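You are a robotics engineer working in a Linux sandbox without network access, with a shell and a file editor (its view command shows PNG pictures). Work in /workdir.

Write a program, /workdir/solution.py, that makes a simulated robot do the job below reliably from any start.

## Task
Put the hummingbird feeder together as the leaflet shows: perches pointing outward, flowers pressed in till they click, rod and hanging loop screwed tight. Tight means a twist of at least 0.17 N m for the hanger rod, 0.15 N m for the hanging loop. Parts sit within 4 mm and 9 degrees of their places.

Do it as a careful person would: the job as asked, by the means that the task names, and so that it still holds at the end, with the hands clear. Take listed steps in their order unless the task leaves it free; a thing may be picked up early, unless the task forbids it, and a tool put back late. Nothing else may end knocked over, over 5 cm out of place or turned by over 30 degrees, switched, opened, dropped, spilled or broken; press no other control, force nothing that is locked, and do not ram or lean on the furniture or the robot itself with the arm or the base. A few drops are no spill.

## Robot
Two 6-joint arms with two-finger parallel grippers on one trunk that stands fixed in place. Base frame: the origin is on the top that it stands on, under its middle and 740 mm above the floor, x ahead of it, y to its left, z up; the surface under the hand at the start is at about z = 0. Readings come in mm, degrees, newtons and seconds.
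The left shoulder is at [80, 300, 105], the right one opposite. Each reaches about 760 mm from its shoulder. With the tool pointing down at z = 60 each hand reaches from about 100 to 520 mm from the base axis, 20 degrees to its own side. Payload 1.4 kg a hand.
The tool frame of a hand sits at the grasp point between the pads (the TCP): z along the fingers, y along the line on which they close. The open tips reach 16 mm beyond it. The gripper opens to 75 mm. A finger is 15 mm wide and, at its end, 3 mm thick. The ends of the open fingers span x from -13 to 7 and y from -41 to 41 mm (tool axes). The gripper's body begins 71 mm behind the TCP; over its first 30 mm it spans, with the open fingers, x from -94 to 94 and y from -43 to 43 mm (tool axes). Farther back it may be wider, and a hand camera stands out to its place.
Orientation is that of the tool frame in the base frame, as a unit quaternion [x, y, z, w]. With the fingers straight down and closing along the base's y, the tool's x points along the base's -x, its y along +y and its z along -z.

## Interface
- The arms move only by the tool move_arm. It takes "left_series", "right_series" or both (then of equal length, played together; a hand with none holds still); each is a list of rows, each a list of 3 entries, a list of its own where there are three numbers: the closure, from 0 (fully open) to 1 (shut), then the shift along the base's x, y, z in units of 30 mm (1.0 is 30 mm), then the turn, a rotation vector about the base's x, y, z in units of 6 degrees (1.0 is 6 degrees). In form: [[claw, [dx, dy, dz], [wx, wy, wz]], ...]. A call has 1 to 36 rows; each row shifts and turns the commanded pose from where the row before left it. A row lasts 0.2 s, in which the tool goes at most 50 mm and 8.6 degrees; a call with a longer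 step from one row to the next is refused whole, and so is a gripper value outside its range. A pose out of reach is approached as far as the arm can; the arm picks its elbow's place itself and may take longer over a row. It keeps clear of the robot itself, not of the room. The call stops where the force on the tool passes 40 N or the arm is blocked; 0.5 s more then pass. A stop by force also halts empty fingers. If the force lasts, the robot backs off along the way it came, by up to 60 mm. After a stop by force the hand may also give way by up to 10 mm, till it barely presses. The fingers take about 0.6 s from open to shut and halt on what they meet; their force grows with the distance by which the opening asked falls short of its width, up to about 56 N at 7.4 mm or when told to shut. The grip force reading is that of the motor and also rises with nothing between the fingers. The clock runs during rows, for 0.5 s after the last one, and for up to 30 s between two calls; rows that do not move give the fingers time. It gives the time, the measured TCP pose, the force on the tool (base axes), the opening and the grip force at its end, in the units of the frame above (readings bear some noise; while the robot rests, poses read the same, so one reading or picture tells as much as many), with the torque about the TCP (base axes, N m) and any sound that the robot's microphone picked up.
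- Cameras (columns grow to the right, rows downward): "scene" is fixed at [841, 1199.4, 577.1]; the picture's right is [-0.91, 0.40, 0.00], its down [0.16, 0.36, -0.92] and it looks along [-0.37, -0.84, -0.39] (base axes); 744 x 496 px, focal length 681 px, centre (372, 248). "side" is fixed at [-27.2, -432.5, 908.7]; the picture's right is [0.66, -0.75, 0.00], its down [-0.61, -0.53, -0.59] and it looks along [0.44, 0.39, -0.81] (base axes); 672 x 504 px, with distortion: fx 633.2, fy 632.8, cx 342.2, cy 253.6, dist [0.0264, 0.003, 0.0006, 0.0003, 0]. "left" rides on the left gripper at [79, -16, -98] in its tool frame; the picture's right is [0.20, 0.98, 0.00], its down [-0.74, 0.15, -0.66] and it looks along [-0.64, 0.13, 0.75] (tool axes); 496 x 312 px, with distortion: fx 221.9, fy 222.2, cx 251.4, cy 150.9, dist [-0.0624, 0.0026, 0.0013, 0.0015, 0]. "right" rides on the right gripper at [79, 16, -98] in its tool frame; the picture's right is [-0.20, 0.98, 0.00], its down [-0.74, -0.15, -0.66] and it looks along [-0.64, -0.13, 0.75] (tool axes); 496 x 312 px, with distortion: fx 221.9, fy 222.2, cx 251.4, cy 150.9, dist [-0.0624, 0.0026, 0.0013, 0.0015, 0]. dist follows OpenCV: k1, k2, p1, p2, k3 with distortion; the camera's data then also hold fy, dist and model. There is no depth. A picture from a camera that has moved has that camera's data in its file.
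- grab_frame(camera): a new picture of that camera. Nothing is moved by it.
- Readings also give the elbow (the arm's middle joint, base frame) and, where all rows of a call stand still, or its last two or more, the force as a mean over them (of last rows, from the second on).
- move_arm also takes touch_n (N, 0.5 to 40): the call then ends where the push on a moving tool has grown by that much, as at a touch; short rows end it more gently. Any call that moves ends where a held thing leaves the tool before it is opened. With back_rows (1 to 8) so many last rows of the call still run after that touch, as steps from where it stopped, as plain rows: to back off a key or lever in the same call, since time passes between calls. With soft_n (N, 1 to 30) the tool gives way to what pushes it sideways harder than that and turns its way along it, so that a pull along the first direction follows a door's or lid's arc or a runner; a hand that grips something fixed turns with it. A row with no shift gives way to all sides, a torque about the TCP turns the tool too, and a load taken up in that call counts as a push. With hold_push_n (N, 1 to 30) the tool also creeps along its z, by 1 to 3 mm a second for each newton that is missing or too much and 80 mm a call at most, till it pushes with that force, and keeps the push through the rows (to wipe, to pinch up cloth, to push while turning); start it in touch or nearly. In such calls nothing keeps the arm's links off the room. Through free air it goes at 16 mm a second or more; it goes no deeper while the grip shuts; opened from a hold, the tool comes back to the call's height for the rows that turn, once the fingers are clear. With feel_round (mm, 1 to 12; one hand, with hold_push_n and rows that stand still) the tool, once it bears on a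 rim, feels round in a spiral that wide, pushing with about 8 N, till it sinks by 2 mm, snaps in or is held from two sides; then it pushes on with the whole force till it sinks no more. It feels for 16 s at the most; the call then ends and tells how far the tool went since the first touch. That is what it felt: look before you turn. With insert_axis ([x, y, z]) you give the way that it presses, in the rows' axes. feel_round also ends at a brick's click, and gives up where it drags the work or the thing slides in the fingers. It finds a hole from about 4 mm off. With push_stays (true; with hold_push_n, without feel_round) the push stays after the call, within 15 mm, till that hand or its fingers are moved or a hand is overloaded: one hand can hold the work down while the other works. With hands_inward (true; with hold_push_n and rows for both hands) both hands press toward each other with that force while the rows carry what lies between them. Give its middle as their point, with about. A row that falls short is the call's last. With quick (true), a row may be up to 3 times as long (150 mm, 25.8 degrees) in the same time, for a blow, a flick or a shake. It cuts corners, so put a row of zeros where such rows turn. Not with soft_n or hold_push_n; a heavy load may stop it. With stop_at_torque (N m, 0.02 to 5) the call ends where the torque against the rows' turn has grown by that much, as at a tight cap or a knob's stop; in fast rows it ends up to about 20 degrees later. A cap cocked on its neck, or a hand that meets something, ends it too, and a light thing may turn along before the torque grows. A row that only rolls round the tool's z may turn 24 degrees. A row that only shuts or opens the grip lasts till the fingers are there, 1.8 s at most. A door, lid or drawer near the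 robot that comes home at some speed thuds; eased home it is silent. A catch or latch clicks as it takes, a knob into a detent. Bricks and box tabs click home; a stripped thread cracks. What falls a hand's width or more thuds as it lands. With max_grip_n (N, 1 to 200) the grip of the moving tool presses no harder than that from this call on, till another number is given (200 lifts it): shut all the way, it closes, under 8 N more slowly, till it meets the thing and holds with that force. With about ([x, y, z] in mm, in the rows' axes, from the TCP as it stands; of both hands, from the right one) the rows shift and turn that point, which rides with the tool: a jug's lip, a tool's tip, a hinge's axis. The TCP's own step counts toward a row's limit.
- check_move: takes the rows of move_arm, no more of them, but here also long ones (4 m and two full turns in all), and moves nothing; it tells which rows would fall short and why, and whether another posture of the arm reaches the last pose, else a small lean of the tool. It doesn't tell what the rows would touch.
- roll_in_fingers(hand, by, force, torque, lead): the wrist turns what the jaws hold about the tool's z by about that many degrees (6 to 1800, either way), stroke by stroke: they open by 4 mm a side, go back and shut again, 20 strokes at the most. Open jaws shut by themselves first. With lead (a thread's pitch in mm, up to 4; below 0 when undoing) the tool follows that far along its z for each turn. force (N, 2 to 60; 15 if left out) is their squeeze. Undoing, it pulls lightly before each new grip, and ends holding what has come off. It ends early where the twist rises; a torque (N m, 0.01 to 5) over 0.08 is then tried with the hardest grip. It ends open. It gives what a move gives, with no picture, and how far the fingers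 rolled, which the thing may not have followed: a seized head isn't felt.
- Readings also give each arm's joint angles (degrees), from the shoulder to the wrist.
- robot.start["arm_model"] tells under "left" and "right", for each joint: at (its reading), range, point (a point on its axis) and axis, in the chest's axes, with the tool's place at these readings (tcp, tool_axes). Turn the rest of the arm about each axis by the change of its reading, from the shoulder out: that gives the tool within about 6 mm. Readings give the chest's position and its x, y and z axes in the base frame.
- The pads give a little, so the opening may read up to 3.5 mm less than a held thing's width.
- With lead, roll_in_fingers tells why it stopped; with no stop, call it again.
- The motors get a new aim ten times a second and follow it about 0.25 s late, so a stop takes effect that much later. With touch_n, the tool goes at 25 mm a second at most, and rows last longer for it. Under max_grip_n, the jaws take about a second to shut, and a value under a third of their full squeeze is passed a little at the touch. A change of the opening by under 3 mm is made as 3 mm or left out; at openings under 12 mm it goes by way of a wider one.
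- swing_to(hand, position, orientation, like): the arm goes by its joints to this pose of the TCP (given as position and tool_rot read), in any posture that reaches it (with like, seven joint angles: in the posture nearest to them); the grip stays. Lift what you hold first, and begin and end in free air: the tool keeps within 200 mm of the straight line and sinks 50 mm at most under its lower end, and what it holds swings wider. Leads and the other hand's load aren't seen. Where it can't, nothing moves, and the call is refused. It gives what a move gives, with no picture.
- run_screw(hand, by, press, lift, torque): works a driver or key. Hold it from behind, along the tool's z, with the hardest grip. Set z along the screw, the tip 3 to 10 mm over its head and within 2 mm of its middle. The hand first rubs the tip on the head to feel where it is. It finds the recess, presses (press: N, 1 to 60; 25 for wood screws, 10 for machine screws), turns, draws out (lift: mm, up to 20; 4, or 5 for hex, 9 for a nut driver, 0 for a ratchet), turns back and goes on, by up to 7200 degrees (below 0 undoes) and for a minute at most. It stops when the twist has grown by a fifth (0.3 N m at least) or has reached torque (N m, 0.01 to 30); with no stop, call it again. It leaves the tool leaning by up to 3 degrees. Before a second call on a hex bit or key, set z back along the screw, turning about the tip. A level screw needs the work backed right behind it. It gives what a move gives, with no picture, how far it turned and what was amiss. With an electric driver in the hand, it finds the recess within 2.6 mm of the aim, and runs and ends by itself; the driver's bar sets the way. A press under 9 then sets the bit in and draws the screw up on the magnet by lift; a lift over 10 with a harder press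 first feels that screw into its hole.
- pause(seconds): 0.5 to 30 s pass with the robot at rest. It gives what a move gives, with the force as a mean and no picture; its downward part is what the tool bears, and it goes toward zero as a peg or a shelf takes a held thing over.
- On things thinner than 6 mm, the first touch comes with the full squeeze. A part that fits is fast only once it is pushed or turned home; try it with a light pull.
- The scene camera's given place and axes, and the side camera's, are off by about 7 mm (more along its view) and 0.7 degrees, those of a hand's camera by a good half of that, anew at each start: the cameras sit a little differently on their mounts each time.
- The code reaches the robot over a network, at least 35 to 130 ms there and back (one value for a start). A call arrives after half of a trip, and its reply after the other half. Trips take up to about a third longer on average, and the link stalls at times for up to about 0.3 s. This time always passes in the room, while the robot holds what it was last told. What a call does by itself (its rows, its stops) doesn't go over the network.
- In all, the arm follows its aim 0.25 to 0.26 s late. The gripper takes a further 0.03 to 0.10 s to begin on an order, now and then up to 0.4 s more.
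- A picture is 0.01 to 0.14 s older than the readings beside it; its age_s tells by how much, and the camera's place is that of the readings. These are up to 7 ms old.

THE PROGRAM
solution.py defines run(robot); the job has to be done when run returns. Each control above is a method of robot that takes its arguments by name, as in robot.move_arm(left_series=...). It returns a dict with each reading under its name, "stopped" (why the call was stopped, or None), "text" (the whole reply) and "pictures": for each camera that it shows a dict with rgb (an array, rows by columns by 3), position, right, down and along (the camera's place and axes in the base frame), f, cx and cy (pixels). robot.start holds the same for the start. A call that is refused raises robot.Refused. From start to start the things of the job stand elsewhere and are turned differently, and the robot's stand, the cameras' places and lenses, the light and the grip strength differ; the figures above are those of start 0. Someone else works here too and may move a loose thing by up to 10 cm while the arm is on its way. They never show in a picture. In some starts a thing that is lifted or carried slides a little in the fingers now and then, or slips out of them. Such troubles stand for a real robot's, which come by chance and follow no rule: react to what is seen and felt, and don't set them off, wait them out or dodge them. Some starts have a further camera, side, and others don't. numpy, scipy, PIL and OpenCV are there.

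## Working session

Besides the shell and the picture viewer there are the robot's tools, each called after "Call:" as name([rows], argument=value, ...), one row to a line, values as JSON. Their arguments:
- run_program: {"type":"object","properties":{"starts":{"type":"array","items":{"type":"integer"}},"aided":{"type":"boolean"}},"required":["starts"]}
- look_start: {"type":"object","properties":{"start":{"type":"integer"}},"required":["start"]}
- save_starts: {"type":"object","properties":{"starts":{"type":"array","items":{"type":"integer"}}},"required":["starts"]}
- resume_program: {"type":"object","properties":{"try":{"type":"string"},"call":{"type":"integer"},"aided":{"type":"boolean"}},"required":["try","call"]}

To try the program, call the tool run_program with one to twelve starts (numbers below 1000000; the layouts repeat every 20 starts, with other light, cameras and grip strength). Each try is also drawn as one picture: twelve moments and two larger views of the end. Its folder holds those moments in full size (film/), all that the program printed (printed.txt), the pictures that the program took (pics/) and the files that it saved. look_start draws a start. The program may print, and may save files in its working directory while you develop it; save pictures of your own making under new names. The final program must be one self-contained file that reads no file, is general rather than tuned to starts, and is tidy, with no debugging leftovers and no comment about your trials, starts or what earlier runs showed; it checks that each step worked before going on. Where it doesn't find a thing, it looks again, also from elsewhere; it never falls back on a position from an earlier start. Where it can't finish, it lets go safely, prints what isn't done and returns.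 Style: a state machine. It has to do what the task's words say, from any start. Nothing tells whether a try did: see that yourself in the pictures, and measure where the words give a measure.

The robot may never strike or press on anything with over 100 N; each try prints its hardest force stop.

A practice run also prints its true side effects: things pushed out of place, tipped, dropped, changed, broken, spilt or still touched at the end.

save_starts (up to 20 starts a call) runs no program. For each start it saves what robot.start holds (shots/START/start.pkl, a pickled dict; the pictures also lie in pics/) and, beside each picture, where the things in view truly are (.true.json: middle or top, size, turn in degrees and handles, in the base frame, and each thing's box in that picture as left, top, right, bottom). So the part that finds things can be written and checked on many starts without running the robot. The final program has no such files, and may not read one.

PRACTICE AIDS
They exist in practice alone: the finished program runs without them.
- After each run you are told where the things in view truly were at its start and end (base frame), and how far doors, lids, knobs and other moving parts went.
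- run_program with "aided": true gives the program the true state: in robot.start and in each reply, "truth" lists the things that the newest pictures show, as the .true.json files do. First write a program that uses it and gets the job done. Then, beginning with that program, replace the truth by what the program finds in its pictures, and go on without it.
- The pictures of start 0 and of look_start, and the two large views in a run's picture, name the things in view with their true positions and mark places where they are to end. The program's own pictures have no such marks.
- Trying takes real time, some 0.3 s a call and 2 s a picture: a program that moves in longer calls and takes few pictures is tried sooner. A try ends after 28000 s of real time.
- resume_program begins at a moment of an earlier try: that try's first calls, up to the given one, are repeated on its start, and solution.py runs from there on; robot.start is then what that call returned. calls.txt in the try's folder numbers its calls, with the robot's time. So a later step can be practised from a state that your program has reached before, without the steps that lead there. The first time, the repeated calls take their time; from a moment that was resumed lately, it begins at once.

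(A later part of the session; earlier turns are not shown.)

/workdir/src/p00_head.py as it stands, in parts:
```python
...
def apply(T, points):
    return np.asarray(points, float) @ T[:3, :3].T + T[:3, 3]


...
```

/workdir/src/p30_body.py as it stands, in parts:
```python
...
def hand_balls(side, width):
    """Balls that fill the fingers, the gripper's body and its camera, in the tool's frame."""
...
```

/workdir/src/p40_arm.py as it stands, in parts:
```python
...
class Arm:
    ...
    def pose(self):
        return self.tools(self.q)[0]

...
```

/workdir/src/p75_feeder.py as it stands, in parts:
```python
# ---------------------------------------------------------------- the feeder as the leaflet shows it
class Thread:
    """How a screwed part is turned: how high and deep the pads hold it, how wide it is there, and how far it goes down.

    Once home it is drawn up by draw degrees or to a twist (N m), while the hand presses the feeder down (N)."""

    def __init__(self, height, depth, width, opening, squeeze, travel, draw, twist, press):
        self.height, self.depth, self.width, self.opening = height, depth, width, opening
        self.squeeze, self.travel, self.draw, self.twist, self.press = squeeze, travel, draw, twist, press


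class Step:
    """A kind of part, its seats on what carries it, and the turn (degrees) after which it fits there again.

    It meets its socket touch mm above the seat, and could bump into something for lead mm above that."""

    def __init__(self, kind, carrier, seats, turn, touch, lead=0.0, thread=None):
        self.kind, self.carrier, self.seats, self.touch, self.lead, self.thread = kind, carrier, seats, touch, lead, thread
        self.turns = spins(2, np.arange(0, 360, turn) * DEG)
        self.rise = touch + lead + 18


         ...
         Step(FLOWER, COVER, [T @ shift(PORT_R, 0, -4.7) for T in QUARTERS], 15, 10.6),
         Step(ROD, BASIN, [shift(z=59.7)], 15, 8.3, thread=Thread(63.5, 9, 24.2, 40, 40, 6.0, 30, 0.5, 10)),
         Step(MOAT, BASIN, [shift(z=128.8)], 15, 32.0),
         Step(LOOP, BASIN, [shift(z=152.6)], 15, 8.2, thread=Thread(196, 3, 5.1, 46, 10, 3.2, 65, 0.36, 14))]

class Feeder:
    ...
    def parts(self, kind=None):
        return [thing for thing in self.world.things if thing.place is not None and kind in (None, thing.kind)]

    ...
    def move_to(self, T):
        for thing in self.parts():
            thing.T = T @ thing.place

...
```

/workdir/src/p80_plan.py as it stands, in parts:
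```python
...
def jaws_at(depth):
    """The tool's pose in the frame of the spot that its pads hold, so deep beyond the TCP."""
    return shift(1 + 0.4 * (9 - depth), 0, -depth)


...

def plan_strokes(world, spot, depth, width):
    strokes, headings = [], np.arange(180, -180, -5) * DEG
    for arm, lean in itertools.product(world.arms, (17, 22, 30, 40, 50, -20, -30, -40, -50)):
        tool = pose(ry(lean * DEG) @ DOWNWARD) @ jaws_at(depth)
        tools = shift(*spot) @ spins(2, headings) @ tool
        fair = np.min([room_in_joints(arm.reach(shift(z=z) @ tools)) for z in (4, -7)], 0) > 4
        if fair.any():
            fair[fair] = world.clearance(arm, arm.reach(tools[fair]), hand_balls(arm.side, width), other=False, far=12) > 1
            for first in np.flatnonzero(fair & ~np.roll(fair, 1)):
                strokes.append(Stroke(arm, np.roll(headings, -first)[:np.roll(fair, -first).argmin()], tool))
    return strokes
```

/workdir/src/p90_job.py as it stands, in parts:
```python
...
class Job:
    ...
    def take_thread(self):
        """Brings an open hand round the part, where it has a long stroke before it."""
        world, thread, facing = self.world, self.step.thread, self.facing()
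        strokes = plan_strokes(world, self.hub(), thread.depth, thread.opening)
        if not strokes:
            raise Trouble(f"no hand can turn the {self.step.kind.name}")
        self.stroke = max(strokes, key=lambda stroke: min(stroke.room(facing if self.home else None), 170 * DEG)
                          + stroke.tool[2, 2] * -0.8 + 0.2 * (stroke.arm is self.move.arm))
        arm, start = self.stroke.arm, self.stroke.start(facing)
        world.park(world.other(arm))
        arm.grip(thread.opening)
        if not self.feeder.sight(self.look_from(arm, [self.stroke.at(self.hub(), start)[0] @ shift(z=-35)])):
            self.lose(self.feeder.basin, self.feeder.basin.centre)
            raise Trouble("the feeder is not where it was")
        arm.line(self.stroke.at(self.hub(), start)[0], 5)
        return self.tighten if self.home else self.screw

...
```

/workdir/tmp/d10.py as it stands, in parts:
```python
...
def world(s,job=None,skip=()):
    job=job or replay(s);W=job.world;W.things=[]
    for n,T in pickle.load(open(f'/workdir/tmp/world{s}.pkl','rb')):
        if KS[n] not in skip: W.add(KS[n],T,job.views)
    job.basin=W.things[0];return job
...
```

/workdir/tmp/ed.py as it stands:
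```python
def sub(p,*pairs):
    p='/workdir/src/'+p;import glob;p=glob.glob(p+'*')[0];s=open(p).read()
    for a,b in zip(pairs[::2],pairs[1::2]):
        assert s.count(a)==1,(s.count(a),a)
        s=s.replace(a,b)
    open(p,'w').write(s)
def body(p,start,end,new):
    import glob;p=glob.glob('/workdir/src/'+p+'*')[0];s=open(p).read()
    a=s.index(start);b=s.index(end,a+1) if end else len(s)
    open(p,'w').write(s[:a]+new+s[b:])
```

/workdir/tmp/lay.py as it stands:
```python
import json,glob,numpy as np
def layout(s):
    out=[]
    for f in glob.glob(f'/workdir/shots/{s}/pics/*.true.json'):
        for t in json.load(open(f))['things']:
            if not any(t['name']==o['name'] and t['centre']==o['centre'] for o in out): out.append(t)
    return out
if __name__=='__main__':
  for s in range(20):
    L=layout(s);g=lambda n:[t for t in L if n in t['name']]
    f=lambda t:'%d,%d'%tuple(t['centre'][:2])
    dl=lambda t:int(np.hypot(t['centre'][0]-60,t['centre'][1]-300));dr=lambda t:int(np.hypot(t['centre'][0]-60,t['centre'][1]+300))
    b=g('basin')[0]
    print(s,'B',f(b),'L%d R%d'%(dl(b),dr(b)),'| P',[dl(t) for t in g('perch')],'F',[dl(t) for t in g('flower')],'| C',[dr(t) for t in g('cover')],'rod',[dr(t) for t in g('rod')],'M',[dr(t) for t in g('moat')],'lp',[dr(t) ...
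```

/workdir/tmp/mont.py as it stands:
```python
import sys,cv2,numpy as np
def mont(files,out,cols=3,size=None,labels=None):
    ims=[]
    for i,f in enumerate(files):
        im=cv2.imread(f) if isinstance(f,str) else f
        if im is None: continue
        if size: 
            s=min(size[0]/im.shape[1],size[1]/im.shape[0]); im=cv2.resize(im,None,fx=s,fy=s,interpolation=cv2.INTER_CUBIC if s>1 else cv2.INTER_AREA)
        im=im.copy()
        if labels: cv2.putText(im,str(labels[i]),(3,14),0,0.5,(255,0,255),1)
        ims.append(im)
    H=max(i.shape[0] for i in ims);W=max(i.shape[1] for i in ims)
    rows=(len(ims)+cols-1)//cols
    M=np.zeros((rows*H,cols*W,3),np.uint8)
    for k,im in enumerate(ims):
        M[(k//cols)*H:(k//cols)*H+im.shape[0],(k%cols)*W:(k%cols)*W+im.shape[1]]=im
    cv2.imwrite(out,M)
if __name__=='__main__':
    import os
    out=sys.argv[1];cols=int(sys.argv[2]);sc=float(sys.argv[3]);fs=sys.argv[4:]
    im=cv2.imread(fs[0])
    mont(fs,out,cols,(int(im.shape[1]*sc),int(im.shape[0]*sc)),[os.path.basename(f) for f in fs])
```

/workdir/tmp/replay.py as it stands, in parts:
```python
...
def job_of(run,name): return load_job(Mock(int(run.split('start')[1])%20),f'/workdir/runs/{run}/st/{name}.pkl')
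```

```bash
cd /workdir && cat tmp/h.py; cat src/p30*
```

```text
# dev harness around Job: logging, state pickles, overlay pictures
from xlib import *
import dev,io,traceback,resource
T0=time.time()
STATES='begin decide find_basin calibrate_arms take_stock search find_feeder_again choose_site choose_part approach grasp lay_down line_up enter push_home press_flower check_part take_thread screw tighten inspect recover'.split()
def statics():
    D={}
    for n,v in vars(dev).items():
        if isinstance(v,Kind): D['K'+n]=v
    for nm,G in (('F',FIRM_GRIPS),('L',LOOSE_GRIPS)):
        for k,L in G.items():
            for i,g in enumerate(L): D[f'G{nm}{k.name}{i}']=g
    return D
def save_job(job,name):
    D={id(v):k for k,v in statics().items()};D[id(job.robot)]='robot'
    class P(pickle.Pickler):
        def persistent_id(s,o): return D.get(id(o))
    d={k:v for k,v in job.__dict__.items() if not callable(v) or k=='robot'}
    if len(d['views'])>3: d['views']=[]
    R=[a.reply for a in job.arms]
    for a in job.arms: a.reply={k:v for k,v in a.reply.items() if k!='pictures'}
    for v in d['views']: v._maps={}
    with open(name,'wb') as f: P(f).dump(d)
def load_job(robot,name):
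    D=statics();D['robot']=robot
    class U(pickle.Unpickler):
        def persistent_load(s,k): return D[k]
    job=Job(robot);job.__dict__.update(U(open(name,'rb')).load());return job
class Rob(Counted):
    clock=0
    def __getattr__(s,k):
        def f(**a):
            s.n+=1;s.last=getattr(s.r,k)(**a)
            s.clock=s.last.get('clock',s.clock)
            if s.last.get('truth'): s.truth=s.last['truth']
            if s.last.get('heard'): log('  heard',s.last['heard'])
            if s.last.get('stopped'): log('  STOP',s.last['stopped'][:140])
            return s.last
        return f
LOGF=None
def log(*a):
    print(*a,file=LOGF,flush=True)
FITS={};CUR=['',0];VREC=[]
def hook(job,robot):
    _fit=dev.fit
    def fit(views,mesh,T,*a,**k):
        f=_fit(views,mesh,T,*a,**k)
        if CUR[0] not in('find_basin','calibrate_arms','take_stock') and views:
            for v in views[:3]:
                if hasattr(v,'n'): FITS.setdefault(v.n,[v,CUR[0],{}])[2][len(mesh.V)]=(mesh,f.T,f.score)
            c=(mesh.V.min(0)+mesh.V.max(0))/2
            log('    fit',names.get(id(mesh),'asm'),'v%s'%[getattr(v,'n',0) for v in views],'s %.2f seen %d'%(f.score,f.seen),'d',(difference(f.T,T,c)*[1,1,1,57.3,57.3,57.3]).round(1))
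        return f
    names={id(k.mesh):k.name for k in KN.values()};dev.fit=fit
    _look=World.look
    def look(s,arm):
        v=_look(s,arm);v.n=robot.n;VREC.append(dict(n=v.n,state=CUR[0],side=arm.side,bent=v.bent,opening=v.opening,mate=v.mate,T=v.T,white=v.white));return v
    World.look=look
    def wrap_(cls,name,after):
        g=getattr(cls,name)
        def w(s,*a,**k):
            r=g(s,*a,**k);after(s,r,*a,**k);return r
        setattr(cls,name,w)
    def hgt(arm):
        return ' h %.1f'%job.height(arm) if CUR[0] in('enter','push_home') and arm.load else ''
    wrap_(Arm,'grip',lambda s,r,w,q=200:log('   grip',round(w),'->',s.width,'g',s.reply[s.name+'_grasp_force']))
    wrap_(Arm,'hover',lambda s,r,T,tip,*a:log('   hover miss',s.miss(tip,apply(T,tip))[:2].round(1),'n',robot.n,hgt(s)))
    wrap_(Arm,'nod',lambda s,r,tip,h:log('   nod to %.1f at %.1f'%(h,apply(s.pose,tip)[2]),'F',s.felt[:3].round(1),hgt(s)))
    wrap_(Arm,'press',lambda s,r,f,*a:log('   press',f,'F',s.felt[:3].round(1),hgt(s)))
    wrap_(Arm,'stir',lambda s,r,*a:log('   stir',a,'F',s.felt[:3].round(1),hgt(s)))
    wrap_(Arm,'line',lambda s,r,T,*a,**k:log('   line err',(s.pose-T)[:3,3].round(1),'F',s.felt[:3].round(1),hgt(s)))
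    wrap_(Job,'swing',lambda s,r,to,*a,**k:log('   swing to %.0f at %.0f'%(to/DEG,s.stroke.now()/DEG),'F',s.stroke.arm.felt[:3].round(1),'Mz %.2f'%s.stroke.arm.felt[5],'z %.1f'%s.stroke.arm.pose[2,3]))
    wrap_(Job,'measure',lambda s,r,arm,d:log('   rel',(inv(s.goal())@arm.pose@arm.hold)[:3,3].round(1),(rotvec((inv(s.goal())@arm.pose@arm.hold)[:3,:3])/DEG).round(1),'miss',arm.miss(arm.hold[:3,3],s.goal(s.step.touch)[:3,3])[:2].round(1)))
    _cc=Job.cross_check
    def cc(s,arm,own):
        b=s.feeder.T.copy();_cc(s,arm,own);log('   cross',(s.feeder.T-b)[:3,3].round(1),'sights',*[unit(apply(arm.pose,arm.hold[:3,3])-(a.pose@a.mount)[:3,3]).round(1) for a in (arm,s.world.other(arm))])
    Job.cross_check=cc
    def state(name):
        g=getattr(Job,name)
        def w(s):
            if name=='decide': return g(s)
            CUR[0]=name;t=time.process_time();tiles()
            log('%s call %d t %.0f'%(name,robot.n,robot.clock))
            if name not in('begin','find_basin','calibrate_arms','take_stock'): save_job(s,f'st/{robot.n}_{name}.pkl')
            try: r=g(s)
            except (Trouble,robot.Refused) as e: log('  TROUBLE',e);raise
            m=s.move
            if name in('choose_part','choose_site') and m.arm: log('  plan',m.thing.kind.name,m.thing.centre.round(),m.thing.T[2,:3],m.arm.name,'mount' if m.mounts else 'lay','w',m.grip.width,'cost %.1f'%m.cost,'tilts %d %d'%tuple(np.arccos(-(T@m.tool)[2,2])/DEG for T in (m.thing.T,m.goal)),'to',m.goal[:3,3].round())
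            if name=='take_stock': log('  stock',[(k.name,len(s.world.all(k))) for k,n in WANTED+[(TRAY,1),(BOARD,1),(LEAFLET,1)] if len(s.world.all(k))!=n],'leads',s.leads)
            if name=='tighten' and 'truth' in robot.__dict__: robot.grab_frame(camera='scene')
            if name in('check_part','tighten','lay_down') or name=='screw':
                th=m.thing;c=apply(th.T,TC[th.kind.name]);L=[t for t in getattr(robot,'truth',[]) if KN.get(t['name']) is th.kind] if 'truth' in robot.__dict__ else []
                if L: t_=min(L,key=lambda t:norm(c-t['centre']));log('  truth',t_['centre'],t_['yaw'],t_['tilt'],'mine',c.round(1),yaws(robot) if name in('screw','tighten') else '')
            if time.process_time()-t>3: log('  cpu %.0f'%(time.process_time()-t))
            if STOP and STOP(s,name): return None
            return r
        w.__name__=name;setattr(Job,name,w)
    for n in STATES:
        if hasattr(Job,n): state(n)
def yaws(robot):
    Y={k:[t['yaw'] for t in robot.truth if k in t['name']] for k in('rod','loop','basin')}
    if not(Y['rod'] and Y['basin']): return ''
    return 'rod-basin %.0f loop-rod %.0f basin %.0f'%((Y['rod'][0]-Y['basin'][0])%360,(Y['loop'][0]-Y['rod'][0])%360 if Y['loop'] else -1,Y['basin'][0])
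STOP=None
TILES={}
def tiles():
    for n,(v,st_,D) in sorted(FITS.items()):
        L=sorted(D.values(),key=lambda d:len(d[0].V));small=L[0]
        TILES[n]=label(overlay(v,[(m,T) for m,T,_ in L],half=None if len(L)==1 else 95,size=240,centre=None if len(L)==1 else v.project(apply(small[1],small[0].V.mean(0)))[0]),'%d %s '%(n,st_[:6])+' '.join('%.2f'%d[2] for d in L))
    FITS.clear()
def pictures():
    tiles();P=[TILES[n] for n in sorted(TILES)]
    for k in range(0,len(P),40): mont(P[k:k+40],'m%d.png'%(k//40),8)
    pickle.dump(TILES,open('tiles.pkl','wb'))
def main(robot,resume=None,stop=None,script=None):
    global LOGF,STOP
    LOGF=open('log.txt','w');STOP=stop;os.makedirs('st',exist_ok=True);robot=Rob(robot)
    if resume:
        f=glob.glob(f'/workdir/runs/{resume[0]}_start*/st/{resume[1]}_{resume[2]}.pkl') if '_' not in resume[0] else [f'/workdir/runs/{resume[0]}/st/{resume[1]}_{resume[2]}.pkl']
        job=load_job(robot,f[0]);robot.n=resume[1];Job.begin=lambda s:getattr(s,resume[2])
    else: job=Job(robot)
    hook(job,robot)
    try: script(job,robot) if script else job.run()
    except Exception: log(traceback.format_exc());print(traceback.format_exc()[-700:])
    finally:
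        log('end call %d t %.0f cpu %.0f wall %.0f mem %.0f'%(robot.n,robot.clock,time.process_time(),time.time()-T0,resource.getrusage(resource.RUSAGE_SELF).ru_maxrss/1024));pickle.dump(VREC,open('vrec.pkl','wb'));pictures()
# ---------------------------------------------------------------- the arms' geometry
SIDES = {"left": 1, "right": -1}
LOWEST = np.array([-148, -88, 2, -88, -88, -118]) * DEG
HIGHEST = np.array([148, 118, 175, 88, 88, 118]) * DEG
WRIST_TO_TCP = np.array([44.0, 0.0, 166.2])
FOREARM, FOREARM_BEND = np.hypot(60, 245), np.arctan2(60, 245)
WIDEST, FINGERTIP = 75.0, np.array([1.2, 0.0, 16.0])

# A finger in slices along the tool's z: z, back edge, front edge, inner face, outer face.
FINGER_SLICES = np.array([[-55, -82, 6.8, 4.0, 23.0], [-48, -64, 6.7, 3.2, 21.8], [-33, -46.2, 6.7, 2.0, 15.7],
                          [-18, -33.5, 6.9, 1.2, 8.7], [-3, -18.8, 6.4, 0.0, 5.6], [8, -9.7, 6.4, 0.0, 3.9],
                          [13, -4.9, 6.6, 0.0, 2.5], [14, -2.2, 4.5, 0.0, 2.0]])


def spins(axis, angles):
    """A stack of rotations about one axis of the frame."""
    i, j = (axis + 1) % 3, (axis + 2) % 3
    T = np.tile(np.eye(4), (len(angles), 1, 1))
    T[:, i, i] = T[:, j, j] = np.cos(angles)
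    T[:, j, i] = np.sin(angles)
    T[:, i, j] = -T[:, j, i]
    return T


def link_frames(side, Q):
    """Frames of the upper arm, forearm, wrist, wrist's end and tool for rows of joint angles."""
    a, b, c, d, e, f = np.atleast_2d(Q).T
    upper = shift(60, 300 * side) @ spins(2, a) @ shift(20, 0, 105) @ spins(1, b)
    fore = upper @ shift(z=264) @ spins(1, c)
    wrist = fore @ shift(-60, 0, 245) @ spins(1, d)
    end = wrist @ shift(z=74) @ spins(0, -e)
    return upper, fore, wrist, end, end @ spins(2, f) @ shift(*WRIST_TO_TCP)


def forward(side, q):
    return link_frames(side, q)[-1][0]


def inverse(side, T):
    """Joint angles for a tool pose or a stack of them; NaN where the arm is too short."""
    R = T[..., :3, :3]
    W = T[..., :3, 3] - R @ WRIST_TO_TCP - (60, 300 * side, 0)
    a = np.arctan2(W[..., 1], W[..., 0])
    ahead = np.cos(a)[..., None] * R[..., 0, :] + np.sin(a)[..., None] * R[..., 1, :]
    across = np.cos(a)[..., None] * R[..., 1, :] - np.sin(a)[..., None] * R[..., 0, :]
    pitch = np.arctan2(ahead[..., 2], R[..., 2, 2]) % (2 * np.pi)
    r = np.hypot(W[..., 0], W[..., 1]) - 20 - 74 * np.sin(pitch)
    z = W[..., 2] - 105 - 74 * np.cos(pitch)
    cosine = (r * r + z * z - 264 ** 2 - FOREARM ** 2) / (2 * 264 * FOREARM)
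    bend = np.arccos(np.where(np.abs(cosine) < 1, cosine, np.nan))
    b = np.arctan2(r, z) - np.arctan2(FOREARM * np.sin(bend), 264 + FOREARM * np.cos(bend))
    c = bend + FOREARM_BEND
    return np.stack([a, b, c, pitch - b - c, np.arcsin(np.clip(across[..., 2], -1, 1)),
                     np.arctan2(across[..., 0], across[..., 1])], -1)


def room_in_joints(Q):
    """Degrees left to the nearest joint limit or to the stretched elbow."""
    room = np.minimum(np.minimum(Q - LOWEST, HIGHEST - Q).min(-1), Q[..., 2] - FOREARM_BEND - 15 * DEG) / DEG
    return np.where(np.isnan(room), -99.0, room)


def jacobian(side, q):
    """Shift (mm) and turn of the tool for a radian of each joint."""
    T = link_frames(side, q + 1e-5 * np.vstack([np.zeros(6), np.eye(6)]))[-1]
    turn = T[1:, :3, :3] @ T[0, :3, :3].T
    return np.c_[T[1:, :3, 3] - T[0, :3, 3], turn[:, 2, 1], turn[:, 0, 2], turn[:, 1, 0]].T / 1e-5


def weight_torques(side, q):
    """About what the arm's own weight does to each joint, in N m."""
    _, fore, wrist, _, tool = link_frames(side, q + 1e-4 * np.vstack([np.zeros(6), np.eye(6)]))
    height = 0.9 * (tool @ (-35, 0, -100, 1))[:, 2] + 1.2 * wrist[:, 2, 3] + 1.5 * fore[:, 2, 3]
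    return (height[0] - height[1:]) * 98.1


def finger_mesh(width):
    return union([loft([rect(back, front, *sorted((s * (width / 2 + inner), s * (width / 2 + outer))), z)
                        for z, back, front, inner, outer in FINGER_SLICES], FINGER) for s in (1, -1)])


def jaw_base_mesh(width):
    return box(-90, 7.5, -width / 2 - 25, width / 2 + 25, -62, -46, FINGER) + box(-90, 10, -50, 50, -85, -58, FINGER)


def gripper_mesh(width):
    return finger_mesh(width) + jaw_base_mesh(width)


def string_of_balls(start, end, radius, count):
    return np.c_[np.linspace(start, end, count), np.full(count, float(radius))]


def finger_balls():
    """Balls (x, y, z, radius) that fill the finger on the +y side of shut jaws."""
    balls = []
    for z in (13.5, 10, 6, 1.5, -4, -10, -17, -25, -34, -44, -54):
        back, front, inner, outer = (np.interp(z, FINGER_SLICES[:, 0], FINGER_SLICES[:, k]) for k in range(1, 5))
        r, y = (outer - inner) / 2, (outer + inner) / 2
        balls.append(string_of_balls((back + r, y, z), (front - r, y, z), r, int((front - back) / (2.5 + 1.3 * r)) + 1))
    return np.vstack(balls)


FINGER_BALLS = finger_balls()
LINK_BALLS = [string_of_balls((0, 0, 30), (0, 0, 264), 45, 5),
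              np.vstack([string_of_balls((-60, 0, 30), (-60, 0, 190), 38, 4), [[-60, 0, 245, 45]]]),
              np.array([[-50, 0, 74, 42], [0, 0, 45, 36]], float),
              np.array([[0, 0, 0, 38], [0, 0, 40, 36]], float)]


def hand_balls(side, width):
    """Balls that fill the fingers, the gripper's body and its camera, in the tool's frame."""
    finger = FINGER_BALLS + (0, width / 2, 0, 0)
    rail = [(x, y, -72, 14) for x in (-78, -55, -32, -5) for y in (-34, -12, 12, 34)]
    rest = [(-44, 0, -98, 36), (-75, 0, -95, 20), (5, -6 * side, -110, 8), (25, -9 * side, -110, 8),
            (45, -12 * side, -110, 8), (62, -14 * side, -110, 8), (88, -18 * side, -108, 21)]
    return np.vstack([finger, finger * (1, -1, 1, 1), rail, rest])


def carry(frames, balls):
    """Balls in each of a stack of frames."""
    centres = balls[:, :3] @ frames[:, :3, :3].transpose(0, 2, 1) + frames[:, None, :3, 3]
    return np.concatenate([centres, np.broadcast_to(balls[:, 3:], centres.shape[:2] + (1,))], -1)


def stated_mount(side):
    return stated_pose({"right": (0.202 * side, 0.979, 0), "down": (-0.739, 0.153 * side, -0.657),
                        "along": (-0.643, 0.132 * side, 0.754), "position": (78.7, -16.2 * side, -98.8)})
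```

```bash
cd /workdir && cp -r src tmp/src_bak_047 && python - <<'PY'
import sys;sys.path.insert(0,'tmp')
from ed import *
# --- threads
body('p75','class Thread:','class Step:','''class Thread:
    """How a screwed part is turned: how high and deep the pads hold it, how wide it is there, and how the hand may lean.

    It goes down by travel mm, which takes the hand more than turns turns. Once home it is drawn up by draw degrees
    or to a twist (N m), while the hand presses the feeder down (N)."""

    def __init__(self, height, depth, width, opening, squeeze, leans, travel, turns, draw, twist, press):
        self.height, self.depth, self.width, self.opening, self.squeeze, self.leans = height, depth, width, opening, squeeze, leans
        self.travel, self.turns, self.draw, self.twist, self.press = travel, turns, draw, twist, press


ROD_THREAD = Thread(height=66.5, depth=9, width=24.2, opening=40, squeeze=40, leans=(17, 22, 30, 40),
                    travel=6.0, turns=5.2, draw=30, twist=0.5, press=10)
LOOP_THREAD = Thread(height=196, depth=3, width=5.1, opening=46, squeeze=10, leans=(17, 22, 30, 40, 50, -20, -30, -40, -50),
                     travel=3.2, turns=1.7, draw=65, twist=0.36, press=14)


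''')
sub('p75','thread=Thread(63.5, 9, 24.2, 40, 40, 6.0, 30, 0.5, 10))','thread=ROD_THREAD)',
 'thread=Thread(196, 3, 5.1, 46, 10, 3.2, 65, 0.36, 14))','thread=LOOP_THREAD)')
sub('p80','''def plan_strokes(world, spot, depth, width):
    strokes, headings = [], np.arange(180, -180, -5) * DEG
    for arm, lean in itertools.product(world.arms, (17, 22, 30, 40, 50, -20, -30, -40, -50)):
        tool = pose(ry(lean * DEG) @ DOWNWARD) @ jaws_at(depth)''','''def plan_strokes(world, spot, thread):
    strokes, headings = [], np.arange(180, -180, -5) * DEG
    for arm, lean in itertools.product(world.arms, thread.leans):
        tool = pose(ry(lean * DEG) @ DOWNWARD) @ jaws_at(thread.depth)''',
 'hand_balls(arm.side, width), other=False, far=12) > 1','hand_balls(arm.side, thread.opening), other=False, far=12) > 1')
sub('p90','plan_strokes(world, self.hub(), thread.depth, thread.opening)','plan_strokes(world, self.hub(), thread)')
PY
cat tmp/rlib.py; sed -n 1,80p tmp/xlib.py; ls runs/044_start5/st | head -80
```

```text
from xlib import *
def replay(s,cal=True):
    job=Job(Mock(s));f=glob.glob(f'/workdir/runs/03[34]_start{s}/v.pkl')[0]
    A={a.side:a for a in job.arms}
    if cal:
        C,B=pickle.load(open(f'/workdir/tmp/cal{s}.pkl','rb'));job.basin=Thing(BASIN,B)
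        for a,c in zip(job.arms,C): a.base,a.offsets,a.mount=c
    for d in pickle.load(open(f,'rb')):
        v=View(d['pic'],np.eye(4));v.arm,v.bent,v.opening,v.mate=A[d['side']],d['bent'],d['opening'],d['mate'];job.views.append(job.world.frame(v))
    for a in job.arms:
        vs=[v for v in job.views if v.arm is a];a.white=np.median([v.own_white() for v in vs],0)
        for v in vs: v.white=a.white;v._maps={}
    return job
def sees(v,p,b=20):
    px=v.project(p);return v.inside(px,b)[0] and sample(v.clear,px[None])[0,0]>.5 and apply(inv(v.T),p)[2]>.55*norm(p-v.T[:3,3])
# experiment helpers (aided)
from dev import *
from lay import layout
KN={'feeder basin':BASIN,'feeder cover':COVER,'feeding flower':FLOWER,'bird perch':PERCH,'ant moat':MOAT,'hanger rod':ROD,'hanging loop':LOOP}
TC={'basin':(0,0,34),'cover':(0,0,10),'flower':(0,0,10.5),'perch':(14.5,0,15.5),'moat':(0,0,10),'rod':(0,0,53.5),'loop':(0,0,25.5)}
LEAF=Kind('leaflet',box(-210,210,-96,96,0,265,WOOD),[block(-225,225,-12,40,0,330,pose(rx(-36*DEG),(0,-100,0)))])
def tpose(t):
    k=KN[t['name']];R=rz(t['yaw']*DEG)@(ry if k is not LOOP else rx)(t['tilt']*DEG)
    return pose(R,np.array(t['centre'])-R@TC[k.name])
def truth_world(arms,things):
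    W=World(arms)
    for t in things:
        if t['name'] in KN: W.things.append(Thing(KN[t['name']],tpose(t)))
        elif t['name']=='leaflet': W.things.append(Thing(LEAF,pose(rz(t['yaw']*DEG),t['centre'][:2]+[0])))
    return W
def do_calib(W,n=8):
    basin=W.all(BASIN)[0];S=[];F={}
    for arm in W.arms: arm.resync()
    for arm in W.arms: W.park(arm)
    for arm in W.arms:
        Q=vantages(W,arm,basin.centre,200,340,1500,40)
        vs=[]
        for q in varied(Q,arm.q,n):
            W.go(arm,q);v=arm.picture();vs.append(v)
            f=fit([v],BASIN.mesh,best_shift(v,BASIN.mesh,basin.T,36),spread(25,8),reach=16,most=400)
            if f.score>.55: S.append(Sighting(v,basin,f))
        F[arm]=fit_fingers(arm,vs);W.park(arm)
    m=calibrate(W.arms,S,F)
    print('cal',basin.T[:2,3],round(heading(basin.T[:3,0])/DEG,1),np.round(m,1))
    for a in W.arms: print(a.name,a.offsets/DEG,a.base[:3,3],rotvec(a.base[:3,:3])/DEG,a.mount[:3,3]-stated_mount(a.side)[:3,3],round(F[a].score,2))
def save_state(W,name):
    pickle.dump(([{k:(v.__dict__ if k=='lag' else v) for k,v in a.__dict__.items() if k not in('robot','reply','load')} for a in W.arms],[(t.kind.name,t.T,t.place) for t in W.things],[W.things.index(a.load) if a.load else None for a in W.arms]),open(f'/workdir/tmp/st_{name}.pkl','wb'))
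def load_state(robot,name):
    A,T,L=pickle.load(open(f'/workdir/tmp/st_{name}.pkl','rb'));arms=[Arm(robot,'left'),Arm(robot,'right')];W=World(arms)
    K={k.name:k for k in list(KN.values())+[LEAF]}
    for n,t,p in T: W.things.append(Thing(K[n],t));W.things[-1].place=p
    for a,d,l in zip(arms,A,L): lag=d.pop('lag',{});a.__dict__.update(d);a.lag.__dict__.update(lag);a.load=None if l is None else W.things[l]
    return W
class Counted:
    def __init__(s,robot): s.r=robot;s.n=0;s.start=robot.start;s.Refused=robot.Refused;s.last=robot.start
    def __getattr__(s,k):
        def f(**a):
            s.n+=1;s.last=getattr(s.r,k)(**a)
            for key,val in s.last.items():
                if key not in s.start and key not in('stopped','text') and 'mean force' not in key and 'joints allow' not in key and key not in('heard','taken') and k!='check_move': print('KEY',key,str(val)[:150])
            for w in ('click','crack','thud'):
                if w in s.last.get('text',''): t=s.last['text'];i=t.index(w);print('TEXT',repr(t[max(0,i-60):i+60]))
            return s.last
        return f
def pinches(centre,closing,depth,step=10):
    out=[]
    for y in (np.array(closing,float),-np.array(closing,float)):
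        z0=unit(np.cross(y,np.cross(-UP,y))) if abs(y[2])<.9 else X_AXIS
        for a in range(0,360,step):
            z=rotation(y*a*DEG)@z0
            out.append(pose(np.c_[np.cross(y,z),y,z],centre)@shift(1+(9-depth)*.4,0,-depth))
    return np.array(out)
def rate(W,arm,tools,width,lift=35,skip=(),other=False):
    up=tools.copy();up[:,2,3]+=lift
    Q0,Q1=arm.reach(tools),arm.reach(up)
    room=np.minimum(room_in_joints(Q0),room_in_joints(Q1));ok=room>3
    clear=np.full(len(tools),-9.)
    if ok.any():
        b=hand_balls(arm.side,width)
        clear[ok]=np.min([W.clearance(arm,Q0[ok]+t*(Q1-Q0)[ok],b,skip,other,15) for t in (0,.3,1)],0)
    tilt=np.arccos(np.clip(-tools[:,2,2],-1,1))/DEG
    return np.where(ok&(clear>.5),3*np.exp(-room/8)+4*np.exp(-np.maximum(clear,0)/2.5)+(tilt/40)**2,np.inf),room,clear
PICS=[]
def shot(v,items,text='',**k): PICS.append(label(overlay(v,items,**k),text))
def flush(name='m.png',cols=5):
    if PICS: mont(PICS,name,cols)
def st(arm,ref=None):
    T=arm.pose
    return 'p %s%s F %s M %s w %.1f %s'%(T[:3,3] if ref is None else T[:3,3]-ref[:3,3],'' if ref is None else ' r %s'%(rotvec(T[:3,:3]@ref[:3,:3].T)/DEG),arm.felt[:3].round(1),arm.felt[3:],arm.width,arm.heard.strip())
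def tr(robot,name): return [(t['centre'],t['yaw'],t['tilt']) for t in robot.last.get('truth',[]) if name in t['name']]
def near(W,kind,x,y): return min(W.all(kind),key=lambda t:np.hypot(t.centre[0]-x,t.centre[1]-y))
def choose(W,arm,thing,G,goal,w0,w1,skip=()):
    c0,_,_=rate(W,arm,G,w0);G1=goal@inv(thing.T)@G;c1,_,_=rate(W,arm,G1,w1,skip=skip)
    k=int(np.argmin(c0+c1));print('grasp',k,round(c0[k],1),round(c1[k],1),G[k][:3,2],G1[k][:3,2],G1[k][:3,0]);return inv(thing.T)@G[k]
def pick(W,arm,thing,rel,width,force,lift=40,prior=spread((10,10,1),(1,1,10))):
1000_search.pkl
1006_approach.pkl
1006_choose_part.pkl
1009_grasp.pkl
1016_lay_down.pkl
1022_search.pkl
1028_approach.pkl
1028_choose_part.pkl
102_line_up.pkl
1031_grasp.pkl
1038_lay_down.pkl
1044_search.pkl
104_enter.pkl
1050_approach.pkl
1050_choose_part.pkl
1055_grasp.pkl
1063_lay_down.pkl
1069_search.pkl
1078_approach.pkl
1078_choose_part.pkl
1082_grasp.pkl
1089_lay_down.pkl
1095_search.pkl
1104_approach.pkl
1104_choose_part.pkl
1110_grasp.pkl
1117_lay_down.pkl
1123_search.pkl
112_enter.pkl
1131_approach.pkl
1131_choose_part.pkl
1136_grasp.pkl
1143_lay_down.pkl
1149_search.pkl
1157_approach.pkl
1157_choose_part.pkl
1162_grasp.pkl
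1169_lay_down.pkl
1175_search.pkl
1184_approach.pkl
1184_choose_part.pkl
1190_grasp.pkl
1197_lay_down.pkl
1203_search.pkl
1211_approach.pkl
1211_choose_part.pkl
1215_grasp.pkl
1223_lay_down.pkl
1229_search.pkl
1237_approach.pkl
1237_choose_part.pkl
1242_grasp.pkl
1249_lay_down.pkl
1255_recover.pkl
125_push_home.pkl
131_check_part.pkl
132_approach.pkl
132_choose_part.pkl
135_grasp.pkl
142_line_up.pkl
144_enter.pkl
147_push_home.pkl
152_check_part.pkl
153_approach.pkl
153_choose_part.pkl
158_grasp.pkl
165_line_up.pkl
167_enter.pkl
173_push_home.pkl
178_check_part.pkl
179_approach.pkl
179_choose_part.pkl
183_recover.pkl
187_search.pkl
193_approach.pkl
193_choose_part.pkl
196_grasp.pkl
203_lay_down.pkl
210_search.pkl
216_approach.pkl
```

```bash
cd /workdir && cat tmp/replay.py; cat tmp/dev.py | head -40; ls tmp/*.pkl | tr '\n' ' '; du -sh runs; df -h /workdir | tail -1
```

```text
# offline: rebuild logged views
from h import *
from PIL import Image
def view_of(run,n,job):
    rec=[r for r in pickle.load(open(f'/workdir/runs/{run}/vrec.pkl','rb')) if r['n']==n][0]
    arm=[a for a in job.arms if a.side==rec['side']][0];mate=job.world.other(arm)
    P=sorted([x for x in glob.glob(f'/workdir/runs/{run}/pics/*.png') if int(os.path.basename(x).split('_')[0])>0],key=lambda x:int(os.path.basename(x).split('_')[0]))
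    G=[int(l.split()[0]) for l in open(f'/workdir/runs/{run}/calls.txt') if 'grab_frame' in l][-len(P):];f=P[G.index(n)];assert arm.name in f
    pic=json.load(open(f[:-4]+'.json'));pic['rgb']=np.array(Image.open(f).convert('RGB'))
    v=View(pic);v.arm,v.bent,v.opening,v.mate,v.white=arm,rec['bent'],rec['opening'],rec['mate'],rec['white']
    for a,b in ((arm,rec['bent']),(mate,rec['mate'])):
        for _ in range(3): a.read=a.read+b-a.bent
    arm.width=rec['opening'];v.n=n
    return job.world.frame(v)
def views_in(run,a,b): return [r['n'] for r in pickle.load(open(f'/workdir/runs/{run}/vrec.pkl','rb')) if a<=r['n']<=b]
def job_of(run,name): return load_job(Mock(int(run.split('start')[1])%20),f'/workdir/runs/{run}/st/{name}.pkl')
import sys,glob,pickle,time,json,os
sys.path.insert(0,'/workdir/tmp')
for _f in sorted(glob.glob('/workdir/src/p[0-9][0-9]_*.py')): exec(compile(open(_f).read(),_f,'exec'))
from mont import mont
np.set_printoptions(precision=2,suppress=True,linewidth=200)
def overlay(view,items,half=None,size=380,gam=0.7,centre=None,others=None):
    """items: list of (mesh,T)"""
    outs=[Outline(view,m,T,others,500) for m,T in items]
    px=np.vstack([o.pixel for o in outs])
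    if centre is None: centre=(px.min(0)+px.max(0))/2 if len(px) else view.centre
    if half is None: half=(px.max(0)-px.min(0)).max()/2+8 if len(px) else 100
    s=size/2/half
    M=np.array([[s,0,(half-centre[0])*s],[0,s,(half-centre[1])*s]],float)
    im=cv2.warpAffine(np.ascontiguousarray(view.rgb[:,:,::-1]),M,(size,size),flags=cv2.INTER_CUBIC)
    im=(255*(np.clip(im,0,255)/255.)**gam).astype(np.uint8)
    for o in outs:
        for p,b in zip(o.pixel,o.border()):
            q=(p-centre+half)*s
            cv2.circle(im,(int(q[0]*16),int(q[1]*16)),14,(255,0,255) if b else (255,255,0),-1,cv2.LINE_AA,4)
    return im
def label(im,t):
    cv2.putText(im,str(t),(3,14),0,0.5,(0,0,0),3);cv2.putText(im,str(t),(3,14),0,0.5,(255,255,255),1);return im
tmp/ba_init.pkl tmp/ba_out.pkl tmp/c1.pkl tmp/cal0.pkl tmp/cal1.pkl tmp/cal10.pkl tmp/cal11.pkl tmp/cal12.pkl tmp/cal13.pkl tmp/cal14.pkl tmp/cal15.pkl tmp/cal16.pkl tmp/cal17.pkl tmp/cal18.pkl tmp/cal19.pkl tmp/cal2.pkl tmp/cal3.pkl tmp/cal4.pkl tmp/cal5.pkl tmp/cal6.pkl tmp/cal7.pkl tmp/cal8.pkl tmp/cal9.pkl tmp/k1.pkl tmp/k7.pkl tmp/k9.pkl tmp/l3x.pkl tmp/r4x.pkl tmp/st_c1.pkl tmp/st_cal6.pkl tmp/st_f1.pkl tmp/st_f2.pkl tmp/st_l1.pkl tmp/st_l2.pkl tmp/st_l3.pkl tmp/st_m1.pkl tmp/st_m2.pkl tmp/st_m3.pkl tmp/st_p1.pkl tmp/st_p2.pkl tmp/st_r1.pkl tmp/st_r2.pkl tmp/st_r3.pkl tmp/st_r4.pkl tmp/world0.pkl tmp/world1.pkl tmp/world10.pkl tmp/world11.pkl tmp/world12.pkl tmp/world13.pkl tmp/world14.pkl tmp/world15.pkl tmp/world16.pkl tmp/world17.pkl tmp/world18.pkl tmp/world19.pkl tmp/world2.pkl tmp/world3.pkl tmp/world4.pkl tmp/world5.pkl tmp/world6.pkl tmp/world7.pkl tmp/world8.pkl tmp/world9.pkl 3.8G	runs
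/dev/vda        252G  5.4G   76G   7% /
```

```bash
cd /workdir && cat > tmp/s1.py <<'PY'
from replay import *
f=sorted(glob.glob('/workdir/runs/044_start0/st/*_take_thread.pkl'),key=lambda x:int(os.path.basename(x).split('_')[0]))[0]
job=job_of('044_start0',os.path.basename(f)[:-4])
job.world.things=job.feeder.parts()
for site in [(260,0,0),(260,0,30),(300,0,0),(230,50,20),(330,80,0),(370,0,0),(200,0,0),(300,150,0)]:
  job.feeder.move_to(pose(rz(site[2]*DEG),(*site[:2],0)))
  for hgt in (63.5,66.5):
    out=[]
    for lean in (14,17,22,30,40):
        th=copy.copy(ROD_THREAD);th.leans=(lean,)
        S=plan_strokes(job.world,apply(job.feeder.T,(0,0,hgt)),th)
        out.append('%d:%s'%(lean,sorted([(s.arm.name[0],round((s.first-s.last)/DEG)) for s in S],key=lambda t:-t[1])[:2]))
    print(site,hgt,*out)
PY
cd tmp && python s1.py
```

```text
(260, 0, 0) 63.5 14:[] 17:[('l', 65), ('l', 65)] 22:[('r', 60), ('r', 60)] 30:[('l', 50), ('l', 50)] 40:[('l', 45), ('l', 45)]
(260, 0, 0) 66.5 14:[('l', 70), ('r', 70)] 17:[('l', 65), ('l', 60)] 22:[('r', 60), ('l', 55)] 30:[('l', 50), ('l', 50)] 40:[('l', 45), ('l', 45)]
(260, 0, 30) 63.5 14:[] 17:[('l', 65), ('l', 65)] 22:[('r', 60), ('r', 60)] 30:[('l', 50), ('l', 50)] 40:[('l', 45), ('l', 45)]
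(260, 0, 30) 66.5 14:[('l', 70), ('r', 70)] 17:[('l', 65), ('l', 60)] 22:[('r', 60), ('l', 55)] 30:[('l', 50), ('l', 50)] 40:[('l', 45), ('l', 45)]
(300, 0, 0) 63.5 14:[] 17:[('l', 55), ('r', 55)] 22:[('l', 50), ('l', 50)] 30:[('l', 45), ('r', 45)] 40:[('l', 40), ('l', 40)]
(300, 0, 0) 66.5 14:[('l', 60), ('r', 60)] 17:[('l', 55), ('r', 55)] 22:[('l', 50), ('l', 50)] 30:[('l', 45), ('r', 45)] 40:[('l', 40), ('l', 40)]
(230, 50, 20) 63.5 14:[] 17:[('l', 95), ('l', 95)] 22:[('l', 80), ('l', 80)] 30:[('l', 65), ('l', 65)] 40:[('l', 60), ('l', 55)]
(230, 50, 20) 66.5 14:[('l', 250), ('r', 50)] 17:[('l', 90), ('l', 90)] 22:[('l', 80), ('l', 75)] 30:[('l', 65), ('l', 60)] 40:[('l', 55), ('l', 55)]
(330, 80, 0) 63.5 14:[] 17:[('l', 70), ('l', 70)] 22:[('l', 60), ('l', 60)] 30:[('l', 55), ('l', 50)] 40:[('l', 50), ('l', 45)]
(330, 80, 0) 66.5 14:[('l', 75), ('l', 75)] 17:[('l', 70), ('l', 65)] 22:[('l', 60), ('l', 55)] 30:[('l', 55), ('l', 50)] 40:[('l', 45), ('l', 45)]
(370, 0, 0) 63.5 14:[] 17:[('l', 40), ('l', 35)] 22:[('r', 40), ('r', 40)] 30:[('l', 35), ('l', 35)] 40:[('l', 35), ('l', 30)]
(370, 0, 0) 66.5 14:[('l', 35), ('l', 35)] 17:[('l', 40), ('l', 35)] 22:[('r', 40), ('l', 35)] 30:[('l', 35), ('l', 35)] 40:[('l', 30), ('l', 30)]
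(200, 0, 0) 63.5 14:[] 17:[('r', 80), ('l', 75)] 22:[('r', 70), ('l', 65)] 30:[('l', 60), ('l', 60)] 40:[('l', 50), ('r', 50)]
(200, 0, 0) 66.5 14:[('l', 85), ('l', 85)] 17:[('l', 75), ('l', 75)] 22:[('l', 65), ('l', 65)] 30:[('l', 60), ('r', 60)] 40:[('l', 50), ('r', 50)]
(300, 150, 0) 63.5 14:[] 17:[('l', 120), ('l', 115)] 22:[('l', 90), ('l', 85)] 30:[('l', 70), ('l', 70)] 40:[('l', 60), ('l', 60)]
(300, 150, 0) 66.5 14:[('l', 255), ('r', 5)] 17:[('l', 110), ('l', 105)] 22:[('l', 85), ('l', 80)] 30:[('l', 70), ('l', 70)] 40:[('l', 60), ('l', 60)]
```

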